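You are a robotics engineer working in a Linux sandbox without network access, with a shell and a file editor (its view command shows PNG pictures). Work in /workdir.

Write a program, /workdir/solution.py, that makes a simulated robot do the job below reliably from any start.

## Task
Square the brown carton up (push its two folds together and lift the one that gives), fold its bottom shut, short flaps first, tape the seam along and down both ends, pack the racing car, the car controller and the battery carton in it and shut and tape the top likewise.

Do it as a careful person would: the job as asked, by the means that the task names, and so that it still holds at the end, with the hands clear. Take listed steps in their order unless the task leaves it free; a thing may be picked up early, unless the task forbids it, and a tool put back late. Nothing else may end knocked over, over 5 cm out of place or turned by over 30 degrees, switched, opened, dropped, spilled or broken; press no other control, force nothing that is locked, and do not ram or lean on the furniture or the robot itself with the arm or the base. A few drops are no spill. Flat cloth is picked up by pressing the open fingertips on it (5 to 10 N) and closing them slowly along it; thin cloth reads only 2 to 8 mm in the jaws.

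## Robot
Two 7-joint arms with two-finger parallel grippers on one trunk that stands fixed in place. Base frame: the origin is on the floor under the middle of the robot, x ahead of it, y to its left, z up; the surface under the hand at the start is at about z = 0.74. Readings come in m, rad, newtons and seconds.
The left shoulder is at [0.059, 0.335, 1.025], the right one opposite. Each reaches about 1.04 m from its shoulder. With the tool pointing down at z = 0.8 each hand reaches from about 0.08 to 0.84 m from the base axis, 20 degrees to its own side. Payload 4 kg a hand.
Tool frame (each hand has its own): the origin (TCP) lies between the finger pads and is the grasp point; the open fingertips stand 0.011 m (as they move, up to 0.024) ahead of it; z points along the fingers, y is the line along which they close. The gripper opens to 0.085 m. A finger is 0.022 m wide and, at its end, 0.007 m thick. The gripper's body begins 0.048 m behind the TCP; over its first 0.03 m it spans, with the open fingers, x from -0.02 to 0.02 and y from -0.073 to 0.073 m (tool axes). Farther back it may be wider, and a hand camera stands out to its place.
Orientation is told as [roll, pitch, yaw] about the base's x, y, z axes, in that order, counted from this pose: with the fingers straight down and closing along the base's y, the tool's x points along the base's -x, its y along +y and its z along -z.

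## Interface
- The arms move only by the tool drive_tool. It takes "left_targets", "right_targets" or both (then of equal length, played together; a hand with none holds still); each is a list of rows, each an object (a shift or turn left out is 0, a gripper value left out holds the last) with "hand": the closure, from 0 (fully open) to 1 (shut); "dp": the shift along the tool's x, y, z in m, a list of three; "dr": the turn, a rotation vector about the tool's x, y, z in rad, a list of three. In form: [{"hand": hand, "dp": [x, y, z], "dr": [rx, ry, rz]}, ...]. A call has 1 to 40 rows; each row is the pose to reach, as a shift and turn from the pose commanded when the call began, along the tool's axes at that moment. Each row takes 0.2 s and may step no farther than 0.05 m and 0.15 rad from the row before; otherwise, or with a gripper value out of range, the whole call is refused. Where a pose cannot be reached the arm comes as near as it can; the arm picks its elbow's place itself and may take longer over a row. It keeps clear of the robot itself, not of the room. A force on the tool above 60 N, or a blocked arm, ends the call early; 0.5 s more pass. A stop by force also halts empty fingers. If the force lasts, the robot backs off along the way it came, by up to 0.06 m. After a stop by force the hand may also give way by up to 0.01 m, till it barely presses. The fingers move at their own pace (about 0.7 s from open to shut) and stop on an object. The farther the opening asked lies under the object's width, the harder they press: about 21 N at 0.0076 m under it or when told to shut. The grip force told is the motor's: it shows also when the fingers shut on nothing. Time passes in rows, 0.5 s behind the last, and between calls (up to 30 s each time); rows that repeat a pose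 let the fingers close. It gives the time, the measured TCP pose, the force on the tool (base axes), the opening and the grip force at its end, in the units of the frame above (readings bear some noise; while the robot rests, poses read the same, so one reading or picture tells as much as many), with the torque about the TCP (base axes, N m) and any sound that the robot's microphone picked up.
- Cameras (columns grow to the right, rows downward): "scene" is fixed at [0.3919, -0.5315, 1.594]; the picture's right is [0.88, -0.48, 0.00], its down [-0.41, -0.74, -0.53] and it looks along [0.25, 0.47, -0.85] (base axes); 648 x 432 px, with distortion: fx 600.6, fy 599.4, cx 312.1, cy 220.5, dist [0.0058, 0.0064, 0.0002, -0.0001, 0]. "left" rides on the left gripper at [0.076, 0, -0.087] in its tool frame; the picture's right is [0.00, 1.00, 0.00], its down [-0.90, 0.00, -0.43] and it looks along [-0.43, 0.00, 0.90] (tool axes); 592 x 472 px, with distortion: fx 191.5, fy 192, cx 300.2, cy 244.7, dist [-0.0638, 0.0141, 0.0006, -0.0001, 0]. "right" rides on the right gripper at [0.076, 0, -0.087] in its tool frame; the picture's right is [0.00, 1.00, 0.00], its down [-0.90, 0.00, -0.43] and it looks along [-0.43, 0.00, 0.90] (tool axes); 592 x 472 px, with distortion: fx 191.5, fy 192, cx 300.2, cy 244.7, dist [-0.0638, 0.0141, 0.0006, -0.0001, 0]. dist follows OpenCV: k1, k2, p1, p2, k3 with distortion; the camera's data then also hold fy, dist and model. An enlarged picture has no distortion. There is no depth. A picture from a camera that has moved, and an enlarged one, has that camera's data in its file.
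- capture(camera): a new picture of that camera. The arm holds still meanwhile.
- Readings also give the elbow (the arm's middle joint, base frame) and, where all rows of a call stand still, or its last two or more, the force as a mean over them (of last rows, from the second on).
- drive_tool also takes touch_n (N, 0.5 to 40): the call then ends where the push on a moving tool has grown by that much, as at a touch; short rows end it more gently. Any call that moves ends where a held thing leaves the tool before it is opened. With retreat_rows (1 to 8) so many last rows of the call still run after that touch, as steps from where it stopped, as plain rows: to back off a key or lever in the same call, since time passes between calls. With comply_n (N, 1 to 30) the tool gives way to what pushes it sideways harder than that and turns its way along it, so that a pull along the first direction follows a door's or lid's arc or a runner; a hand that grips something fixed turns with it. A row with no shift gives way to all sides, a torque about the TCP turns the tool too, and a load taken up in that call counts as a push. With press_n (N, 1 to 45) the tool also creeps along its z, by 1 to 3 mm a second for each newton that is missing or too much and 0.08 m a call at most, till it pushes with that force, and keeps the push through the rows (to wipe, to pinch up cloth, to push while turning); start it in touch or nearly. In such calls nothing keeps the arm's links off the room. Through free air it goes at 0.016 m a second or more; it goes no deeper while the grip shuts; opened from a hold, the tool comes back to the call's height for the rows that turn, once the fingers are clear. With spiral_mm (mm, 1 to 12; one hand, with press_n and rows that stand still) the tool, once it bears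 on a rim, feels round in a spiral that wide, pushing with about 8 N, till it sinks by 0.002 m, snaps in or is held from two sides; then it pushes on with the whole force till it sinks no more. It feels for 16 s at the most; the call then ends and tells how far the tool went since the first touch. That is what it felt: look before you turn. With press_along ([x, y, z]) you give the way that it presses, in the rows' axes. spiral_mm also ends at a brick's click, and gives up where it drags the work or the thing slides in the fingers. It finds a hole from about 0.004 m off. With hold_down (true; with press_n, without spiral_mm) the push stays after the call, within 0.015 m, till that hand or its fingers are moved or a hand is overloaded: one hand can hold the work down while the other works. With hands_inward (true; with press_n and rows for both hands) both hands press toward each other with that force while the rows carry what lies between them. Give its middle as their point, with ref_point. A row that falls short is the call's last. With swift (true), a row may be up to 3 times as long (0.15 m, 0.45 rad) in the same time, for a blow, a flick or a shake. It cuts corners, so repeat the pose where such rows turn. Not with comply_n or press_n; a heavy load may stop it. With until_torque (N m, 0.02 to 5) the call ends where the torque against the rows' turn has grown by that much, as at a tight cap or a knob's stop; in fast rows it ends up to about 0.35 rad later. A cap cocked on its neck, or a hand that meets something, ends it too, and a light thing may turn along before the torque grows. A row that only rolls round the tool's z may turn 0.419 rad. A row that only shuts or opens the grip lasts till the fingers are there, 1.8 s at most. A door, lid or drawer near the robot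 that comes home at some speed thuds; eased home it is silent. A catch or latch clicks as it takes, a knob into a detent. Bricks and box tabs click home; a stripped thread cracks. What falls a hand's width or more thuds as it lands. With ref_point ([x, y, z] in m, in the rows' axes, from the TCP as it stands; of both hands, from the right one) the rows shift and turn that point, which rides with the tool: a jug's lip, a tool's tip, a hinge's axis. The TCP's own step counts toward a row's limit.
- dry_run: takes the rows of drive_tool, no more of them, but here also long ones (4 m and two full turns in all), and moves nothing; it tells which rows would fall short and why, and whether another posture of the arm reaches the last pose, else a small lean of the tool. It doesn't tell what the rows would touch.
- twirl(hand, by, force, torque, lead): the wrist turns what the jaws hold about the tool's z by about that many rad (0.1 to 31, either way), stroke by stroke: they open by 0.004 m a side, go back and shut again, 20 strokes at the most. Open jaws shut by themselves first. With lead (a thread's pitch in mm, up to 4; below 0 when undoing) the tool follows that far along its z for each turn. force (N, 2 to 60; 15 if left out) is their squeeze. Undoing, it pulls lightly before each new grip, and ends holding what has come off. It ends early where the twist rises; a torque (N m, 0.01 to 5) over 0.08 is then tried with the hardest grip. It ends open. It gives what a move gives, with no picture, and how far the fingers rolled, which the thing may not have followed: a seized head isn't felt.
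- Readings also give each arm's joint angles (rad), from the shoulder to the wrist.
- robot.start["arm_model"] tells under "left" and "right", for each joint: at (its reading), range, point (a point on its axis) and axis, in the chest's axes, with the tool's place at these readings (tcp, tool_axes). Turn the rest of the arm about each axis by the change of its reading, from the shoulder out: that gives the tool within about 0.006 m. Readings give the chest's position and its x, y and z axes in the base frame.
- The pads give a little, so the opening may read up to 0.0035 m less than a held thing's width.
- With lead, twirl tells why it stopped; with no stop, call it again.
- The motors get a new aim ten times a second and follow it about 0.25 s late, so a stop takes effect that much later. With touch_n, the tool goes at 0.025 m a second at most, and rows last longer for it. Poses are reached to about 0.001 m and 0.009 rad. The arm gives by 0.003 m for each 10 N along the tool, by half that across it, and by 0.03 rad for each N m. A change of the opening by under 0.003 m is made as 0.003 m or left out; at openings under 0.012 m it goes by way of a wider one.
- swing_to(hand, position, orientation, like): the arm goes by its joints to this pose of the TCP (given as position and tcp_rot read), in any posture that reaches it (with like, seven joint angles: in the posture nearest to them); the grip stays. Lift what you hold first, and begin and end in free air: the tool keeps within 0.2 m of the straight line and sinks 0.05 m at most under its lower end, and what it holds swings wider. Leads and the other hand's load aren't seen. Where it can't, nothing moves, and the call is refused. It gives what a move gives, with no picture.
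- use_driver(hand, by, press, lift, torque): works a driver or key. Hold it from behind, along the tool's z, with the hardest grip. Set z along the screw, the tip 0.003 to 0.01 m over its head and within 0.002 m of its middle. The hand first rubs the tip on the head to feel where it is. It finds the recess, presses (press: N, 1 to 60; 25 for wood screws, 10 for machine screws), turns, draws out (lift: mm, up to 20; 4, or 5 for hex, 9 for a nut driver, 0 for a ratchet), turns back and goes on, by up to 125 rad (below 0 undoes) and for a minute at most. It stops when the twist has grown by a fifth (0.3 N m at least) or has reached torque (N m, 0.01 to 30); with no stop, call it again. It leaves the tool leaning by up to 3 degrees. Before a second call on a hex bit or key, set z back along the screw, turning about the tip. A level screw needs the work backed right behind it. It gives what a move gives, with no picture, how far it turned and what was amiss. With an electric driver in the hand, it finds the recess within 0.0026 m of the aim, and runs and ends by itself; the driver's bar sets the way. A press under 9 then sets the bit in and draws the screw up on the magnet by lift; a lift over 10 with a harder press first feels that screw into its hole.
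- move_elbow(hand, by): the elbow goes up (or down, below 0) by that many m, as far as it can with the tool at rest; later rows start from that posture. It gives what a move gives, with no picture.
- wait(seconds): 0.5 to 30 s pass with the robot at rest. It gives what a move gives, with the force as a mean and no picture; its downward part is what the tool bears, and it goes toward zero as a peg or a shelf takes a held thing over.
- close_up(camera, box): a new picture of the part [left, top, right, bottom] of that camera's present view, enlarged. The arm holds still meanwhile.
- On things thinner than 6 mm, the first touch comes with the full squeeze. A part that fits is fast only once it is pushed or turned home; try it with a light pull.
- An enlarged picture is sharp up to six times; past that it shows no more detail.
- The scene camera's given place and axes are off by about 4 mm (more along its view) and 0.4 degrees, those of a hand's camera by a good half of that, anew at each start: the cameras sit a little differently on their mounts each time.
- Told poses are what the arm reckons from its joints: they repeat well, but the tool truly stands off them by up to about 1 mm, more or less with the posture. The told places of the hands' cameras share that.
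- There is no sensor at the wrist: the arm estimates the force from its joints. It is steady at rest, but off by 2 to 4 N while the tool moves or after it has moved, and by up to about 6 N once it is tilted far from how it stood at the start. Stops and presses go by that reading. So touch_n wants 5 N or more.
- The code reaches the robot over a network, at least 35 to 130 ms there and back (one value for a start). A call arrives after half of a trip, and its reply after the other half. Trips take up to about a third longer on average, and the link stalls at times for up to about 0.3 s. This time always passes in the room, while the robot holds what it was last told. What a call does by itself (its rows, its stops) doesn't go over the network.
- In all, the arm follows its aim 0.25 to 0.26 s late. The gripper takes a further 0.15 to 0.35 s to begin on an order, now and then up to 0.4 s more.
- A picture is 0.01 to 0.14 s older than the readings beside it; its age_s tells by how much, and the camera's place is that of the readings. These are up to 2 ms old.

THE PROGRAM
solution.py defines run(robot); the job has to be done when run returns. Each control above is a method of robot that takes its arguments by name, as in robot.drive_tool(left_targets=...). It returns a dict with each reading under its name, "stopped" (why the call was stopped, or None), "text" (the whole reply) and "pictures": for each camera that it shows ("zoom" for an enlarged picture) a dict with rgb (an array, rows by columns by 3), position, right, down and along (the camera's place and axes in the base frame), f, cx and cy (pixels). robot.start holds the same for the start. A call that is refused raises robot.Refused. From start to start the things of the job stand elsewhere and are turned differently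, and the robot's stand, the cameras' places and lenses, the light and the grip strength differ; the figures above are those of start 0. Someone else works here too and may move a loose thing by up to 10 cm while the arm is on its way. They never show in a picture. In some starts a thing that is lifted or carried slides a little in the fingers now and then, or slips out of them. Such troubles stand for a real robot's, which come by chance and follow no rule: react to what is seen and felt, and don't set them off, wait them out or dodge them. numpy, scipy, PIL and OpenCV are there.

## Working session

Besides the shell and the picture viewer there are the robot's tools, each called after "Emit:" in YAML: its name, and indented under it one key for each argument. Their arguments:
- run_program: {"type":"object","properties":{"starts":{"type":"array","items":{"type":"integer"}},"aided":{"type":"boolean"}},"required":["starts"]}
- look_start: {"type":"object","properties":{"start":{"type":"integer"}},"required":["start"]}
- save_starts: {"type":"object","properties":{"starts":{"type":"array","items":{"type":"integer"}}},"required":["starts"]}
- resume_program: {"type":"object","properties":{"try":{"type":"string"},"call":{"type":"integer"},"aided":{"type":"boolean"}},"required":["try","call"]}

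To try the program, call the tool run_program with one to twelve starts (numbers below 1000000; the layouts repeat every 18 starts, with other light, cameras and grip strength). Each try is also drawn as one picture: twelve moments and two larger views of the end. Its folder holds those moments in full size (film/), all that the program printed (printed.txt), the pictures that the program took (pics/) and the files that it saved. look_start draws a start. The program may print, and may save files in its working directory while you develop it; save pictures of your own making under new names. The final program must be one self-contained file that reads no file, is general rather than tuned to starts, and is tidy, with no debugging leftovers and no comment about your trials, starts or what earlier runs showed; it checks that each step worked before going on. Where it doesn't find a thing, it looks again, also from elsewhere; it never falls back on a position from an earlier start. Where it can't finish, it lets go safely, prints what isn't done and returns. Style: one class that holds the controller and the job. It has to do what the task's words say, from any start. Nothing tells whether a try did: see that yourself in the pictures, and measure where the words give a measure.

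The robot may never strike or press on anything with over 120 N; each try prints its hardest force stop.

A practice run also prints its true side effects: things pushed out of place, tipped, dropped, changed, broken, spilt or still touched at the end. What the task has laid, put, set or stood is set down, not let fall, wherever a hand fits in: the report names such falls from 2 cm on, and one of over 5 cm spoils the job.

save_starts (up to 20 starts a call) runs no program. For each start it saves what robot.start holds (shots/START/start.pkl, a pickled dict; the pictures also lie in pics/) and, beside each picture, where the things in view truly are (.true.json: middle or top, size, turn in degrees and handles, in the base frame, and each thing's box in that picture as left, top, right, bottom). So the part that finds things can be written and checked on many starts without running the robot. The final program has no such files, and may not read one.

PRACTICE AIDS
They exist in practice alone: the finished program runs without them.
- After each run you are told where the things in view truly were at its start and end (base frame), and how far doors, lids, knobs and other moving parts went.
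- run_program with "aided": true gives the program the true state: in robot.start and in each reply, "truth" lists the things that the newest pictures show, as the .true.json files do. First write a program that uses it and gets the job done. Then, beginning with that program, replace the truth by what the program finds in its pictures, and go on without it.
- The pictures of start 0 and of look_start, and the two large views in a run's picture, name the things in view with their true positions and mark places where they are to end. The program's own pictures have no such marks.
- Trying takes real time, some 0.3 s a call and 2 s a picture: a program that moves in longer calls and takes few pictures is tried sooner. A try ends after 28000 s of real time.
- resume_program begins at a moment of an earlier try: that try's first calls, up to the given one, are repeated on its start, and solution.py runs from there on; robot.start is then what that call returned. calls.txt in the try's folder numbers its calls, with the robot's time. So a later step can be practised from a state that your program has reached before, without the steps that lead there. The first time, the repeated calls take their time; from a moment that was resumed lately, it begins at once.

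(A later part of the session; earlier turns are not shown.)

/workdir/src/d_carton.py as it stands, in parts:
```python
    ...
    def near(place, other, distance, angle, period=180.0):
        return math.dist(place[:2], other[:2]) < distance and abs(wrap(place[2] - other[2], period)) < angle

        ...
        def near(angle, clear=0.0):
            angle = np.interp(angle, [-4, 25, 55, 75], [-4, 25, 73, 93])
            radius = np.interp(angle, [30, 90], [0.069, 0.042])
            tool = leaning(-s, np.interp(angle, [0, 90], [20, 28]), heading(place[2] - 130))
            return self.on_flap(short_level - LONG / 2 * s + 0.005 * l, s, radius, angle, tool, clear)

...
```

```bash
cd /workdir; cat > dev/near.py <<'E'
# near.py GLOB : near misses in dev runs
import glob,re,sys,numpy as np,collections
S=collections.defaultdict(list)
for f in sorted(sum((glob.glob('/workdir/runs/%s*/dev.txt'%a) for a in sys.argv[1:]),[])):
    r=f.split('/')[-2]
    for l in open(f):
        m=re.match(r't(\d+) see #(\d+) (flat|lying|standing|open|bottom up|shut) \S+ \S+ \S+ (True|False) err \[(.*?)\]',l)
        if m:
            e=np.array(m[5].split(),float)
            if m[4]=='True': S['carton '+m[3]].append((np.hypot(*e[:2]),r,m[2]))
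            else: S['unsure '+m[3]].append((np.hypot(*e[:2]),r,m[2]))
        m=re.match(r't(\d+) hover #(\d+) (.*?) (True|False) err \[(.*?)\]',l)
        if m and m[4]=='True': S['hover '+m[3]].append((np.hypot(*np.array(m[5].split(),float)[:2]),r,m[2]))
        m=re.match(r't(\d+) see #(\d+) (racing car|car controller|battery carton|gun) \S+ \S+ \S+ err \[(.*?)\]',l)
        if m: S['see '+m[3]].append((np.hypot(*np.array(m[4].split(),float)[:2]),r,m[2]))
        m=re.match(r't(\d+) tape #(\d+) (\S+) (True|False) \[(.*?)\]',l)
        if m: S['tape wall -min '+m[3]].append((-min(np.array(m[5].split(),float)[6:]),r,m[2]))
        m=re.match(r't(\d+)\s+presses L \[(.*?)\] R \[(.*?)\]',l)
        if m: S['presses -'].append((-max(float(m[2].split()[2]),float(m[3].split()[2])),r,'t'+m[1]))
        m=re.match(r't(\d+)\s+squeeze L \[(.*?)\] R \[(.*?)\]',l)
        if m: S['squeeze -'].append((-np.linalg.norm((np.array(m[2].split(),float)-np.array(m[3].split(),float))[:2])/2,r,'t'+m[1]))
        m=re.match(r't(\d+)\s+packed \[(.*?)\]',l)
        if m:
            for n,v in zip('rcb',re.findall(r'\((.*?)\)',m[2])):
                v=float(v); S['packed %s %s'%(n,'yes -' if v>0.25 else 'no')].append((-v if v>0.25 else v,r,'t'+m[1]))
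        m=re.match(r't(\d+)\s+mount (\w+) .*\] (\d+) of',l)
        if m: S['mount -'].append((-int(m[3]),r,m[2]))
        m=re.match(r't(\d+)\s+cut(\d+) .*snap',l)
        if m: S['cut at'].append((int(m[2]),r,'t'+m[1]))
        m=re.match(r't(\d+)\s+cut59 ',l)
        if m and 'snap' not in l: S['no snap'].append((1,r,'t'+m[1]))
for k,v in sorted(S.items()):
    v.sort(reverse=True); print('%-24s n=%-4d med %.2f |'%(k,len(v),np.median([x[0] for x in v])),' '.join('%.2f:%s#%s'%(x[0],x[1].replace('_start','/'),x[2]) for x in v[:4]))
E
python3 dev/near.py 07 08
```

```text
carton bottom up         n=149  med 0.95 | 36.55:082/66#20 4.20:082/63#32 3.91:082/63#24 3.49:082/63#23
carton flat              n=93   med 2.55 | 5.80:081/54#13 5.11:075/25#16 4.94:082/55#12 4.88:081/55#18
carton lying             n=70   med 1.58 | 6.36:075/32#14 5.56:082/63#18 5.05:081/44#19 4.98:081/44#18
carton open              n=208  med 2.21 | 4.16:075/24#32 4.02:082/64#51 3.92:082/67#52 3.86:075/24#50
carton shut              n=100  med 1.21 | 3.49:081/48#61 3.04:082/61#85 3.00:082/64#61 2.95:082/66#83
carton standing          n=113  med 1.08 | 85.93:075/23#33 85.26:075/23#30 85.24:075/23#35 84.78:075/23#28
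cut at                   n=73   med 50.00 | 56.00:082/63#t649 53.00:082/66#t686 53.00:081/51#t639 53.00:081/49#t678
hover battery carton     n=73   med 1.98 | 5.22:082/68#7 4.91:082/67#14 3.88:075/25#15 3.86:082/62#15
hover car controller     n=81   med 1.91 | 4.03:082/68#9 3.70:082/66#8 3.51:081/50#43 3.00:081/55#7
hover racing car         n=74   med 2.11 | 4.52:075/21#6 4.46:075/32#5 4.26:081/44#7 4.06:082/66#6
hover tape gun           n=99   med 0.92 | 38.18:071/10#6 37.67:073/10#6 36.49:081/50#76 35.58:081/50#81
mount -                  n=72   med -85.00 | -38.00:082/59#right -41.00:082/69#right -47.00:075/33#right -48.00:075/23#right
packed b no              n=227  med 0.00 | 0.25:081/50#t532 0.17:075/29#t486 0.14:081/58#t560 0.06:081/44#t552
packed b yes -           n=55   med -0.80 | -0.27:082/63#t542 -0.30:081/56#t529 -0.37:082/68#t546 -0.39:075/22#t504
packed c no              n=140  med 0.01 | 0.10:082/62#t488 0.09:082/62#t515 0.08:082/62#t517 0.08:082/62#t486
packed c yes -           n=142  med -0.94 | -0.68:081/51#t489 -0.70:081/51#t533 -0.72:081/53#t494 -0.74:081/53#t535
packed r no              n=66   med 0.00 | 0.00:082/69#t402 0.00:082/69#t400 0.00:082/68#t422 0.00:082/68#t421
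packed r yes -           n=216  med -0.81 | -0.71:075/33#t428 -0.72:081/44#t553 -0.73:075/33#t508 -0.73:075/33#t467
presses -                n=215  med -16.80 | -10.00:075/21#t743 -10.40:081/58#t591 -11.00:082/68#t580 -11.00:075/21#t641
see battery carton       n=127  med 2.10 | 7.81:082/68#3 5.41:075/25#4 5.22:082/68#6 5.00:075/32#3
see car controller       n=134  med 2.02 | 8.83:075/25#3 7.52:082/68#3 6.16:081/49#3 5.63:082/64#3
see gun                  n=153  med 1.94 | 38.33:073/10#4 38.18:071/10#5 38.04:071/10#4 37.74:073/10#3
see racing car           n=122  med 2.26 | 7.52:081/54#3 7.43:075/33#6 6.77:075/32#3 6.28:082/59#3
squeeze -                n=127  med -24.48 | -18.66:082/60#t190 -19.02:082/64#t174 -19.25:081/48#t176 -19.69:082/63#t185
tape wall -min -1        n=70   med -41.00 | -1.00:075/31#32 -1.00:075/31#31 -11.00:075/22#30 -17.00:075/33#32
tape wall -min 1         n=66   med -65.00 | -31.00:081/55#68 -32.00:081/50#97 -33.00:082/65#65 -33.00:082/55#62
unsure bottom up         n=1    med 39.55 | 39.55:082/66#19
unsure flat              n=12   med 2.77 | 5.05:081/49#12 3.98:075/21#11 3.50:081/49#15 3.20:082/67#15
```

```bash
cd /workdir; ls; ls src dev; wc -l src/*.py; cat src/final.py
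```

```text
__pycache__
dev
pics
runs
shots
solution.py
src
src_054
start0
tmp
dev:
all_see.py
base.py
col.py
e1.py
e10.py
e11.py
e12.py
e13.py
e2.py
e3.py
e4.py
e5.py
e6.py
e7.py
e8.py
e9.py
foldlog.py
gd.py
gp.py
gt.py
gt2.py
kin.py
ko.py
last.sh
lay.py
logs.py
mk.sh
mont.py
mv.py
near.py
off.py
per.py
pk.py
pk2.py
pk3.py
post2.py
posture.py
rs.py
scan.py
slips.py
steps.py
sub.py
t1.py
t2.py
t3.py
tw.py
util.py
vf.py
walls.py

src:
a_head.py
b_arms.py
c_look.py
c_sight.py
d_carton.py
dev.py
e_tape.py
f_goods.py
fake.py
final.py
g_job.py
mk.sh
mkx.sh
set8.txt
x1.py
x2.py
x3.env
x3.py
  184 src/a_head.py
  249 src/b_arms.py
  330 src/c_look.py
  118 src/c_sight.py
  215 src/d_carton.py
   70 src/dev.py
  197 src/e_tape.py
  101 src/f_goods.py
   46 src/fake.py
   11 src/final.py
  153 src/g_job.py
   28 src/x1.py
   51 src/x2.py
   33 src/x3.py
 1786 total
#!/usr/bin/env python3
"""Build the final solution.py from the parts, without development notes."""
import glob, re, ast
text = "".join(open(f).read() for f in sorted(glob.glob('/workdir/src/[a-g]_*.py')))
drop = re.compile(r'^\s*(self\.note\(|self\.(misfit|score|support|scale|slit|taped)(, self\.\w+)* = )')
text = "".join(l for l in text.splitlines(True) if not drop.match(l))
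text += '\n\ndef run(robot):\n    Packer(robot).do_job()\n'
ast.parse(text)
assert 'note(' not in text
open('/workdir/solution.py', 'w').write(text)
print(len(text.splitlines()), 'lines; longest', max(map(len, text.splitlines())))
```

```bash
cd /workdir; python3 src/final.py; wc solution.py; sed -n 1,520p solution.py
```

```text
1516 lines; longest 128
 1516  9598 79840 solution.py
"""Make up a carton, pack it and tape it shut with a two-armed robot.

Lengths are in metres and angles in degrees. A pose is (position, axes). The carton's own
axes are s (along the seam, away from the robot), l (to the left of that) and z (up).
"""
import math
import re
from functools import partial
from itertools import permutations, product

import cv2
import numpy as np
from scipy.optimize import least_squares
from scipy.spatial.transform import Rotation

X, Y, Z = np.eye(3)
HANDS = ("left", "right")
TABLE = 0.74

# Gripper and arm
JAWS = 0.0853                   # full opening
FINGER = (0.011, 0.007)         # half width and thickness of a fingertip
WRIST = 0.3095                  # from the TCP back to the wrist
REACH = 0.70                    # from shoulder to wrist, with some to spare
ELBOW_ROOM = 0.36               # with the wrist nearer to the shoulder's axis, the arm turns over
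HAND_ROOM = 0.22                # from one hand to the other
EASY_JOINTS = [0.0, 0.3, 0.0, 1.5, 0.0, 1.4, 0.0]
CAMERA = np.array([0.076, 0.0, -0.087])

# Carton, from crease to crease
LONG, SHORT, DEEP, FLAP, BOARD = 0.24, 0.17, 0.101, 0.085, 0.0035
END = (LONG + BOARD) / 2                        # from its middle to the outside of an end wall
ON_FLAPS = TABLE + FLAP + DEEP / 2 + 0.0005     # height of the walls' middle, standing on open flaps
ON_BOTTOM = TABLE + DEEP / 2 + 0.002            # ... and on the taped bottom

# Its shapes on the way: the height of its top edges, and their length and width
SHAPES = {
    "flat": (TABLE + 0.009, (LONG + SHORT + 0.003, DEEP + 2 * FLAP)),
    "lying": (TABLE + SHORT + BOARD, (LONG + BOARD, DEEP + 2 * FLAP)),
    "standing": (ON_FLAPS + DEEP / 2 + FLAP - 0.002, (LONG + BOARD, SHORT + BOARD)),
    "bottom up": (ON_FLAPS + (DEEP + BOARD) / 2, (LONG + BOARD, SHORT + BOARD)),
    "open": (ON_BOTTOM + DEEP / 2 + FLAP - 0.002, (LONG + BOARD, SHORT + BOARD)),
    "shut": (ON_BOTTOM + (DEEP + BOARD) / 2, (LONG + BOARD, SHORT + BOARD)),
}

# Where both arms can do the work: x, y and the heading of the carton's length
FLAT_PLACE = (0.47, -0.20, 90.0)
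WORK_PLACE = (0.50, -0.14, 19.0)
PARKING = [(0.375, 0.49), (0.375, 0.40), (0.375, 0.31)]
GUN_STAND = (0.63, -0.53, 10.0)
GUN_REFUGE = (0.56, -0.53, 35.0)
GUN_TIPPING = (0.54, -0.47, 0.0)

# The stretch of y in which each hand takes things, and the points that it looks at when it searches
SIDES = {"left": (-0.3, 0.8), "right": (-0.8, 0.1)}
LOOKOUTS = {
    "left": [(0.76, 0.08), (0.52, 0.08), (0.38, 0.40), (0.30, 0.05), (0.62, 0.35), (0.55, -0.22)],
    "right": [(0.60, -0.52), (0.42, -0.50), (0.76, -0.50), (0.72, -0.25), (0.70, 0.0), (0.36, -0.15)],
}

# Goods: length, width and height, how well their outline has to fit, and their place (s, l) in the carton
GOODS = {
    "racing car": dict(size=(0.122, 0.055, 0.036), fit=0.005, slot=(0.038, 0.004)),
    "car controller": dict(size=(0.104, 0.038, 0.032), fit=0.0035, slot=(-0.028, 0.010)),
    "battery carton": dict(size=(0.060, 0.032, 0.053), fit=0.003, slot=(-0.082, 0.0)),
}

# Tape gun, lying on its side plate: x from handle to head, z up, origin in its middle
GUN_GRIP = np.array([-0.040, -0.0175, -0.003])
GUN_HEEL = np.array([0.1415, -0.062, -0.029])
GUN_ROLLER = np.array([0.1415, -0.050, 0.0])
GUN_HUB = np.array([0.037, 0.0095, 0.024])
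CIRCLE = [(math.cos(k / 10), math.sin(k / 10)) for k in range(63)]
HUB_BODY = GUN_HUB + [(0.0365 * a, 0.0365 * b, 0) for a, b in CIRCLE]
HANDLE_BODY = np.array([(x, 0.011 * a - 0.0175, 0.0165 * b) for a, b in CIRCLE[::4] for x in (-0.150, -0.024)])
HANDLE_END = np.array([-0.152, -0.0175, 0.0])
GUN_HEIGHT, HANDLE_WIDTH = 0.029, 0.022
ROLLER_RADIUS = 0.012
GUN_HOLDS = {                   # by what it lies on: where to lift it from above, and its width there
    "plate": ((-0.040, -0.0175, 0.026), HANDLE_WIDTH),
    "hub": ((-0.058, -0.0175, 0.026), HANDLE_WIDTH),
    "edge": ((0.022, -0.0205, 0.075), 0.058),
}
GUN_SLANT = 16.0                # the pads hold more twist when they lie aslant on the handle


def sin(angle):
    return math.sin(math.radians(angle))


def cos(angle):
    return math.cos(math.radians(angle))


def wrap(angle, period=360.0):
    return (angle + period / 2) % period - period / 2


def unit(v):
    return np.asarray(v, float) / np.linalg.norm(v)


def heading(angle):
    return np.array([cos(angle), sin(angle), 0.0])


def bearing(v):
    return math.degrees(math.atan2(v[1], v[0]))


def spin(axis, angle):
    return Rotation.from_rotvec(np.asarray(axis, float) * math.radians(angle)).as_matrix()


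def axes(z, x):
    """Tool axes with the fingers along z and the camera on the side of x."""
    z = unit(z)
    x = unit(x - z * (x @ z))
    return np.column_stack([x, np.cross(z, x), z])


def leaning(toward, angle, camera):
    """Tool axes with the fingers down and the wrist leaning toward a level direction."""
    return axes(-cos(angle) * Z - sin(angle) * toward, camera)


def shifted(pose, by):
    return pose[0] + by, pose[1]


def good_body(size, boxy):
    """Corner points of a box, or of a rounded thing, with the given length, width and height."""
    corners = np.array(list(product((-0.5, 0.5), (-0.5, 0.5), (0, 1)))) * size
    return corners if boxy else np.vstack([corners * share for share in ((1, 0.6, 0.55), (0.85, 1, 0.6), (0.45, 0.6, 1))])


def gun_in_hand(slip):
    """The gun's origin and axes in the tool's frame, once its handle has slid and turned by slip."""
    turn = (np.diag([1.0, -1.0, -1.0]) @ spin(Y, GUN_SLANT + slip[2])).T
    return -turn @ (GUN_GRIP - [slip[0], 0, slip[1]]), turn


def tip_length(opening):
    """How far the fingertips stand ahead of the TCP."""
    return 0.0242 - 0.057 * (1 - math.sqrt(1 - ((opening / 2 - 0.0045) / 0.057) ** 2))


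def fingertip(point, tool, push, opening=0.0, finger=0):
    """The pose in which a fingertip touches a point of a surface that it pushes along push.

    With finger = +1 or -1 only the finger on that side of the tool's y axis counts.
    """
    side = np.clip(6 * push @ tool, -1, 1)
    if finger:
        across = finger * (opening + FINGER[1]) / 2 + side[1] * FINGER[1] / 2
    else:
        across = side[1] * (opening / 2 + FINGER[1])
    return point - tool @ np.array([side[0] * FINGER[0], across, tip_length(opening)]), tool


class Packer:
    """The controller of both arms and the job that they do."""

    def __init__(self, robot):
        self.robot = robot
        self.state = robot.start
        self.aim = {hand: self.pose(hand) for hand in HANDS}     # what the robot was last told
        self.goal = dict(self.aim)                               # what the job wants held
        self.sounds = []
        self.arms = {hand: self.arm_model(hand) for hand in HANDS}
        self.mounts = {hand: np.zeros(6) for hand in HANDS}      # each camera's shift and turn on its mount
        self.table_tints = {}
        self.loads = {}                                          # by hand: name and width of what it carries
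        self.places = {}                                         # by name: where a thing was last seen or put
        self.leeway = 0.0                                        # on the fit of the goods, once a search has failed
        self.trail = []                                          # the left hand's poses since it took a thing
        self.misses = 0                                          # failed grasps in a row
        self.parked = []
        self.flaps_bent = False                                  # folding has begun, but has not been finished
        self.turn_begun = False
        self.tape_laid = False                                   # a strip is laid, but not looked at yet
        self.gun_home = None
        self.gun_seat = None                                     # how the gun looked in the hand when taken
        self.gun_slip = np.zeros(3)

    # ------------------------------------------------------------------ readings and arm model

    def pose(self, hand):
        turn = Rotation.from_euler("xyz", self.state[hand + "_tcp_rot"]).as_matrix()
        return np.array(self.state[hand + "_position"]), turn @ np.diag([-1.0, 1.0, -1.0])

    def force(self, hand):
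        return np.array(self.state[hand + "_wrist_force"])

    def opening(self, hand):
        return self.state[hand + "_grip_width"]

    def joints(self, hand):
        return np.array(self.state[hand + "_joint angles"])

    def arm_model(self, hand):
        model = self.state["arm_model"][hand]
        chest, turn = np.array(self.state["chest position"]), np.array(self.state["chest axes"]).T
        axis = np.array([turn @ unit(a) for a in model["axis"]])
        tool = Rotation.from_matrix(turn @ np.array(model["tool_axes"]).T).as_matrix()
        return dict(at=np.array(model["at"]), range=np.array(model["range"]), axis=axis, tool=tool,
                    point=np.array(model["point"]) @ turn.T + chest, tcp=turn @ model["tcp"] + chest)

    def forward(self, hand, joints):
        """The tool's pose, and a point on each joint's axis with its direction."""
        arm = self.arms[hand]
        turns = Rotation.from_rotvec(arm["axis"] * (joints - arm["at"])[:, None]).as_matrix()
        turn, shift, points, directions = np.eye(3), np.zeros(3), [], []
        for point, axis, own in zip(arm["point"], arm["axis"], turns):
            points.append(turn @ point + shift)
            directions.append(turn @ axis)
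            shift = shift + turn @ (point - own @ point)
            turn = turn @ own
        return turn @ arm["tcp"] + shift, turn @ arm["tool"], np.array(points), np.array(directions)

    def inverse(self, hand, pose, joints):
        """Joint angles near the given ones for a pose, and by how much they miss it."""
        low, high = (self.arms[hand]["range"] + [0.04, -0.04]).T
        for count in range(30):
            position, tool, points, directions = self.forward(hand, joints)
            pull = -0.3 * (count < 2) * np.eye(7)[2] * joints   # keeps the elbow up
            error = np.r_[pose[0] - position, 0.3 * Rotation.from_matrix(pose[1] @ tool.T).as_rotvec()]
            miss = np.linalg.norm(error)
            if miss < 3e-4:
                break
            jacobian = np.vstack([np.cross(directions, position - points).T, 0.3 * directions.T])
            for _ in range(2):
                damped = jacobian @ jacobian.T + (1e-4 + 0.02 * miss ** 2) * np.eye(6)
                change = pull + jacobian.T @ np.linalg.solve(damped, error - jacobian @ pull)
                jacobian[:, ((joints <= low) & (change < 0)) | ((joints >= high) & (change > 0))] = 0
            joints = np.clip(joints + change * 0.5 / max(0.5, np.abs(change).max()), low, high)
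        return joints, miss

    def shortfall(self, hand, poses, joints=None):
        """The worst miss along a row of poses, and the joint angles at its end."""
        joints, worst = self.joints(hand) if joints is None else joints, 0.0
        for pose in poses:
            joints, miss = self.inverse(hand, pose, joints)
            worst = max(worst, miss)
        return worst, joints

    def wrist(self, hand, pose):
        """The way from the shoulder to the wrist."""
        return pose[0] - WRIST * pose[1][:, 2] - self.arms[hand]["point"][1]

    def within_reach(self, hand, place, camera, least=0.0):
        """The pose place(tool axes) with the wrist leaning to or from its shoulder as far as the arm needs."""
        toward = unit((self.arms[hand]["point"][1] - place(axes(-Z, camera))[0]) * [1, 1, 0])
        for angle in sorted(range(-30, 46, 3), key=lambda angle: abs(angle - least)):
            pose = place(leaning(toward, angle, camera))
            wrist = self.wrist(hand, pose)
            if np.linalg.norm(wrist) < REACH and np.linalg.norm(wrist[:2]) > ELBOW_ROOM:
                break
        return pose

    def raised(self, hand, pose, by):
        """A pose higher up, with the wrist leaning to its shoulder if the arm needs that."""
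        axis = unit(np.cross(Z, self.arms[hand]["point"][1] - pose[0]))
        for angle in range(0, 46, 3):
            above = pose[0] + by * Z, spin(axis, angle) @ pose[1]
            if np.linalg.norm(self.wrist(hand, above)) < REACH + 0.02:
                break
        return above

    # ------------------------------------------------------------------ moving

    @staticmethod
    def between(start, end, share):
        turn = Rotation.from_matrix(start[1].T @ end[1]).as_rotvec()
        return start[0] + share * (end[0] - start[0]), start[1] @ Rotation.from_rotvec(share * turn).as_matrix()

    @staticmethod
    def rows_needed(start, end, step, turn=0.135):
        angle = Rotation.from_matrix(start[1].T @ end[1]).magnitude()
        return max(1, math.ceil(np.linalg.norm(end[0] - start[0]) / step), math.ceil(angle / turn))

    def move(self, left=None, right=None, step=0.04, jaws=None, **options):
        """Drive through poses (one or a list for each hand) and return why it ended early, or None.

        jaws gives openings by hand. A hand without poses keeps its goal, and with it its push.
        The robot also reports a held thing gone when open fingers leave what they pressed on,
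        so a loss is judged by the opening.
        """
        paths = {hand: path if isinstance(path, list) else [self.goal[hand] if path is None else path]
                 for hand, path in zip(HANDS, (left, right))}
        ways = [{hand: path[min(i, len(path) - 1)] for hand, path in paths.items()}
                for i in range(max(map(len, paths.values())))]
        while ways:
            rows, last = [], self.aim
            for way in ways:
                count = max(self.rows_needed(last[hand], way[hand], step) for hand in HANDS)
                rows += [{hand: self.between(last[hand], way[hand], (k + 1) / count) for hand in HANDS}
                         for k in range(count)]
                last = way
            stop = self.drive(rows[:40], jaws or {}, options)
            done = 40
            for hand, (name, width) in list(self.loads.items()):
                if self.opening(hand) < 0.6 * width:
                    del self.loads[hand]
                    self.places[name] = (*self.pose(hand)[0][:2], 0)
                    stop = f"the {name} slipped out of the fingers"
            if stop:
                if "held thing" not in stop:
                    self.goal = dict(self.aim)
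                    return stop
                done = min(int(re.search(r"row (\d+)", stop).group(1)), len(rows) - 1)
            ways = rows[done:]
        self.goal = dict(self.aim)
        self.trail.append(self.goal["left"])
        return None

    def drive(self, rows, jaws, options):
        targets = {}
        for hand in HANDS:
            position, tool = self.aim[hand]
            grip = {"hand": float(np.clip(1 - jaws[hand] / JAWS, 0, 1))} if hand in jaws else {}
            own = [dict(grip, dp=(tool.T @ (row[hand][0] - position)).round(6).tolist(),
                        dr=Rotation.from_matrix(tool.T @ row[hand][1]).as_rotvec().round(6).tolist())
                   for row in rows]
            if grip or any(any(row["dp"] + row["dr"]) for row in own):
                targets[hand + "_targets"] = own
        if not targets:
            return None
        self.state = self.robot.drive_tool(**targets, **options)
        lines = self.state["text"].split("\n")
        self.sounds += [line for line in lines if line.startswith("heard")]
        stop = self.state["stopped"] or next((line for line in lines if "out of reach" in line), None)
        self.aim = {hand: self.pose(hand) for hand in HANDS} if stop else rows[-1]
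        return stop

    def go(self, left=None, right=None, **options):
        """A move that has to get to its end."""
        stop = self.move(left, right, **options)
        if stop:
            raise RuntimeError("a move ended early: " + stop)

    def wait(self, seconds):
        self.state = self.robot.wait(seconds=seconds)

    def grip(self, hand, opening):
        self.go(jaws={hand: opening})

    def lift(self, hand, by, **options):
        self.go(**{hand: shifted(self.goal[hand], by * Z)}, **options)

    def lower(self, left=None, right=None, step=0.02):
        """Come down close beside something, and end at an unexpected touch."""
        self.go(left, right, step=step, touch_n=12)

    def squeeze(self, across, least):
        """Make sure that the carton pushes the hands apart."""
        if (self.force("left") - self.force("right")) @ across < 2 * least:
            raise RuntimeError("the carton is not between the hands")

    @staticmethod
    def sweep(start, end, count=None, long_way=False):
        """Poses that swing the fingers the shortest way and roll about them the short or long way."""
        axis = np.cross(start[1][:, 2], end[1][:, 2])
        swing = math.degrees(math.atan2(np.linalg.norm(axis), start[1][:, 2] @ end[1][:, 2]))
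        axis = axis / max(np.linalg.norm(axis), 1e-9)
        roll = bearing(((spin(axis, swing) @ start[1]).T @ end[1])[:, 0])
        roll -= math.copysign(360, roll) * long_way
        count = count or 1 + int(max(np.linalg.norm(end[0] - start[0]) / 0.039, math.hypot(swing, roll) / 7.5))
        return [(start[0] + share * (end[0] - start[0]), spin(axis, swing * share) @ start[1] @ spin(Z, roll * share))
                for share in np.arange(1, count + 1) / count]

    def route(self, hand, end, start=None, joints=None):
        """Cost, roll direction and last joint angles of the better way to a pose."""
        start, choices = start or self.goal[hand], []
        for long_way in (False, True):
            count = len(self.sweep(start, end, None, long_way)) // 4 + 1
            miss, last = self.shortfall(hand, self.sweep(start, end, count, long_way), joints)
            choices.append((100 * max(miss - 0.001, 0) + max(abs(last[6]) - 2.7, 0) + 0.02 * long_way, long_way, last))
            if choices[0][0] < 0.02:
                break
        return min(choices, key=lambda choice: choice[0])

    def travel(self, left=None, right=None, **options):
        """Go through free air, rolling each wrist the way that its joint allows."""
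        ends = {hand: end for hand, end in zip(HANDS, (left, right)) if end is not None}
        long_way = {hand: self.route(hand, end)[1] for hand, end in ends.items()}
        count = max(len(self.sweep(self.goal[hand], end, None, long_way[hand])) for hand, end in ends.items())
        return self.move(**{hand: self.sweep(self.goal[hand], end, count, long_way[hand])
                            for hand, end in ends.items()}, **options)

    def reach(self, left=None, right=None, **options):
        """A travel that has to get to its end."""
        stop = self.travel(left, right, **options)
        if stop:
            raise RuntimeError("a move ended early: " + stop)

    def aside(self, hand):
        """The pose in which a hand waits clear of the work."""
        if hand == "left":
            return np.array([0.46, 0.24, 1.06]), axes(-Z, heading(330))
        return np.array([0.46, -0.48, 1.08]), axes(-Z, heading(0))

    def retire(self, *hands):
        """Take hands aside and bring their arms back to an easy posture."""
        self.reach(**{hand: self.aside(hand) for hand in hands})
        for hand in hands:
            if abs(self.joints(hand)[0]) > 1.5 or self.joints(hand)[5] < 0:
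                self.unwind(hand)
            elif abs(self.joints(hand)[0]) > 0.9:
                self.raise_elbow(hand)

    def raise_elbow(self, hand):
        self.state = self.robot.move_elbow(hand=hand, by=0.1)

    def unwind(self, hand):
        """Swing back an arm whose shoulder or wrist has turned over, to a higher point if need be."""
        for rise in (0, 0.03, 0.06, 0.09):
            try:
                self.state = self.robot.swing_to(hand=hand, position=(self.pose(hand)[0] + rise * Z).tolist(),
                                                 orientation=self.state[hand + "_tcp_rot"], like=EASY_JOINTS)
            except self.robot.Refused:
                continue
            self.aim[hand] = self.goal[hand] = self.pose(hand)
            return

    def withdraw(self, hand):
        self.lift(hand, max(1.03 - self.goal[hand][0][2], 0))
        self.retire(hand)

    def view(self, hand, point, distance, camera):
        """The pose from which a hand's camera sees a point straight along the fingers."""
        return self.within_reach(hand, lambda tool: (point - tool @ (CAMERA + distance * Z), tool), camera)

    # ------------------------------------------------------------------ pictures

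    def picture(self, hand):
        return self.developed(hand, self.robot.capture(camera=hand)["pictures"][hand])

    def developed(self, hand, raw):
        """A hand's picture with the part that is clear of the fingers, and with its tints.

        The tints are the logarithms of red over green, of green over blue and of the brightness,
        less those of the table.
        """
        picture = self.mounted(raw, self.mounts[hand])
        logs = np.log(cv2.GaussianBlur(raw["rgb"].astype(np.float32), (0, 0), 0.7) + 6)
        picture["tints"] = np.dstack([logs[..., 0] - logs[..., 1], logs[..., 1] - logs[..., 2], logs.mean(axis=2)])
        rows, columns = np.indices(logs.shape[:2])
        aside, down = np.abs(columns - raw["cx"]) / raw["f"], (rows - raw["cy"]) / raw["f"]
        gap = 4 * self.opening(hand)
        picture["clear"] = down < np.where(aside < gap - 0.03, 0.5, 0.085 + 0.3 * gap + 0.65 * (aside - gap - 0.12).clip(0))
        if hand not in self.table_tints:
            tints, seen = self.plan(picture, (0.55, -0.05, 0), TABLE, (0.25, 0.6), 0.01)
            tints = tints[seen & (tints[..., 1] > 0.15)]
            redness = tints[:, 0] - tints[:, 1]
            self.table_tints[hand] = np.median(tints[redness <= np.percentile(redness, 60)], axis=0)
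        picture["tints"] -= self.table_tints[hand]
        return picture

    @staticmethod
    def mounted(picture, mount):
        """A picture with its camera's place put right by a shift and a turn in the camera's axes."""
        turn = np.column_stack([picture["right"], picture["down"], picture["along"]])
        return dict(picture, eye=picture["position"] + turn @ mount[:3],
                    turn=turn @ Rotation.from_rotvec(mount[3:]).as_matrix())

    def calibrate(self, hand, pictures):
        """Learn how a camera sits on its mount from two pictures from one point, half a turn apart."""
        eye, half, step = pictures[0]["eye"], (0.24, 0.44), 0.002
        plans = [self.plan(picture, (*eye[:2], 0), TABLE, half, step) for picture in pictures]
        details = [tints[..., 2] - cv2.GaussianBlur(tints[..., 2], (0, 0), 5) for tints, _ in plans]
        first, second = ((128 + 127 * np.tanh(4 * detail)).astype(np.uint8) for detail in details)
        both = cv2.erode((plans[0][1] & plans[1][1]).astype(np.uint8), np.ones((25, 25)))
        spots = cv2.goodFeaturesToTrack(first, 200, 0.01, 10, mask=both, blockSize=7)
        if spots is None:
            return False
        moved, tracked, _ = cv2.calcOpticalFlowPyrLK(first, second, spots, None, maxLevel=2)
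        corner = np.array([eye[0] - half[0], eye[1] - half[1], TABLE])
        pixels = [self.project(picture, corner + step * cells[tracked == 1] @ [Y, X])
                  for picture, cells in zip(pictures, (spots, moved))]

        def misfit(mount):
            one, other = (self.mounted(picture, mount) for picture in pictures)
            offsets = self.project(other, self.cast(one, pixels[0], TABLE)) - pixels[1]
            return np.r_[2 * offsets.ravel(), mount / usual]

        usual = np.repeat([0.0025, 0.005], 3)
        result = least_squares(misfit, np.zeros(6), x_scale=usual, loss="soft_l1", bounds=(-4 * usual, 4 * usual))
        result = least_squares(misfit, result.x, x_scale=usual, loss="cauchy", bounds=(-4 * usual, 4 * usual))
        agreeing = np.sum(np.linalg.norm(result.fun[:-6].reshape(-1, 2), axis=1) < 1.5)
        if agreeing >= 20:
            self.mounts[hand] = result.x
        return agreeing >= 20

    @staticmethod
    def project(picture, points):
        local = (points - picture["eye"]) @ picture["turn"]
        flat = local[..., :2] / np.maximum(local[..., 2:], 0.001)
        radius = (flat ** 2).sum(axis=-1, keepdims=True)
        bent = flat * (1 + picture["dist"][0] * radius + picture["dist"][1] * radius ** 2)
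        return bent * [picture["f"], picture["fy"]] + [picture["cx"], picture["cy"]]

    @staticmethod
    def cast(picture, pixels, height):
        """The points at a height that pixels show."""
        lens = np.array([[picture["f"], 0, picture["cx"]], [0, picture["fy"], picture["cy"]], [0, 0, 1]])
        flat = cv2.undistortPoints(pixels.reshape(-1, 1, 2).astype(float), lens, np.array(picture["dist"]))[:, 0]
        rays = np.column_stack([flat, np.ones(len(flat))]) @ picture["turn"].T
        return picture["eye"] + rays * (picture["eye"][2] - height) / np.maximum(-rays[:, 2:], 0.01)

    def sample(self, picture, points):
        """The tints on a grid of points, and whether they are in view."""
        pixels = self.project(picture, points).clip(-9, 9999).astype(np.float32)
        return (cv2.remap(picture["tints"], pixels, None, cv2.INTER_LINEAR, borderMode=cv2.BORDER_REPLICATE),
                cv2.remap(picture["clear"].astype(np.uint8), pixels, None, cv2.INTER_NEAREST) > 0)

    def plan(self, picture, place, height, half, step):
        """Samples of a level plane round a place, with rows along its s and columns along its l."""
        middle, s, l = self.frame(place, height)
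        along, across = (step * np.arange(-round(size / step), round(size / step) + 1) for size in half)
```

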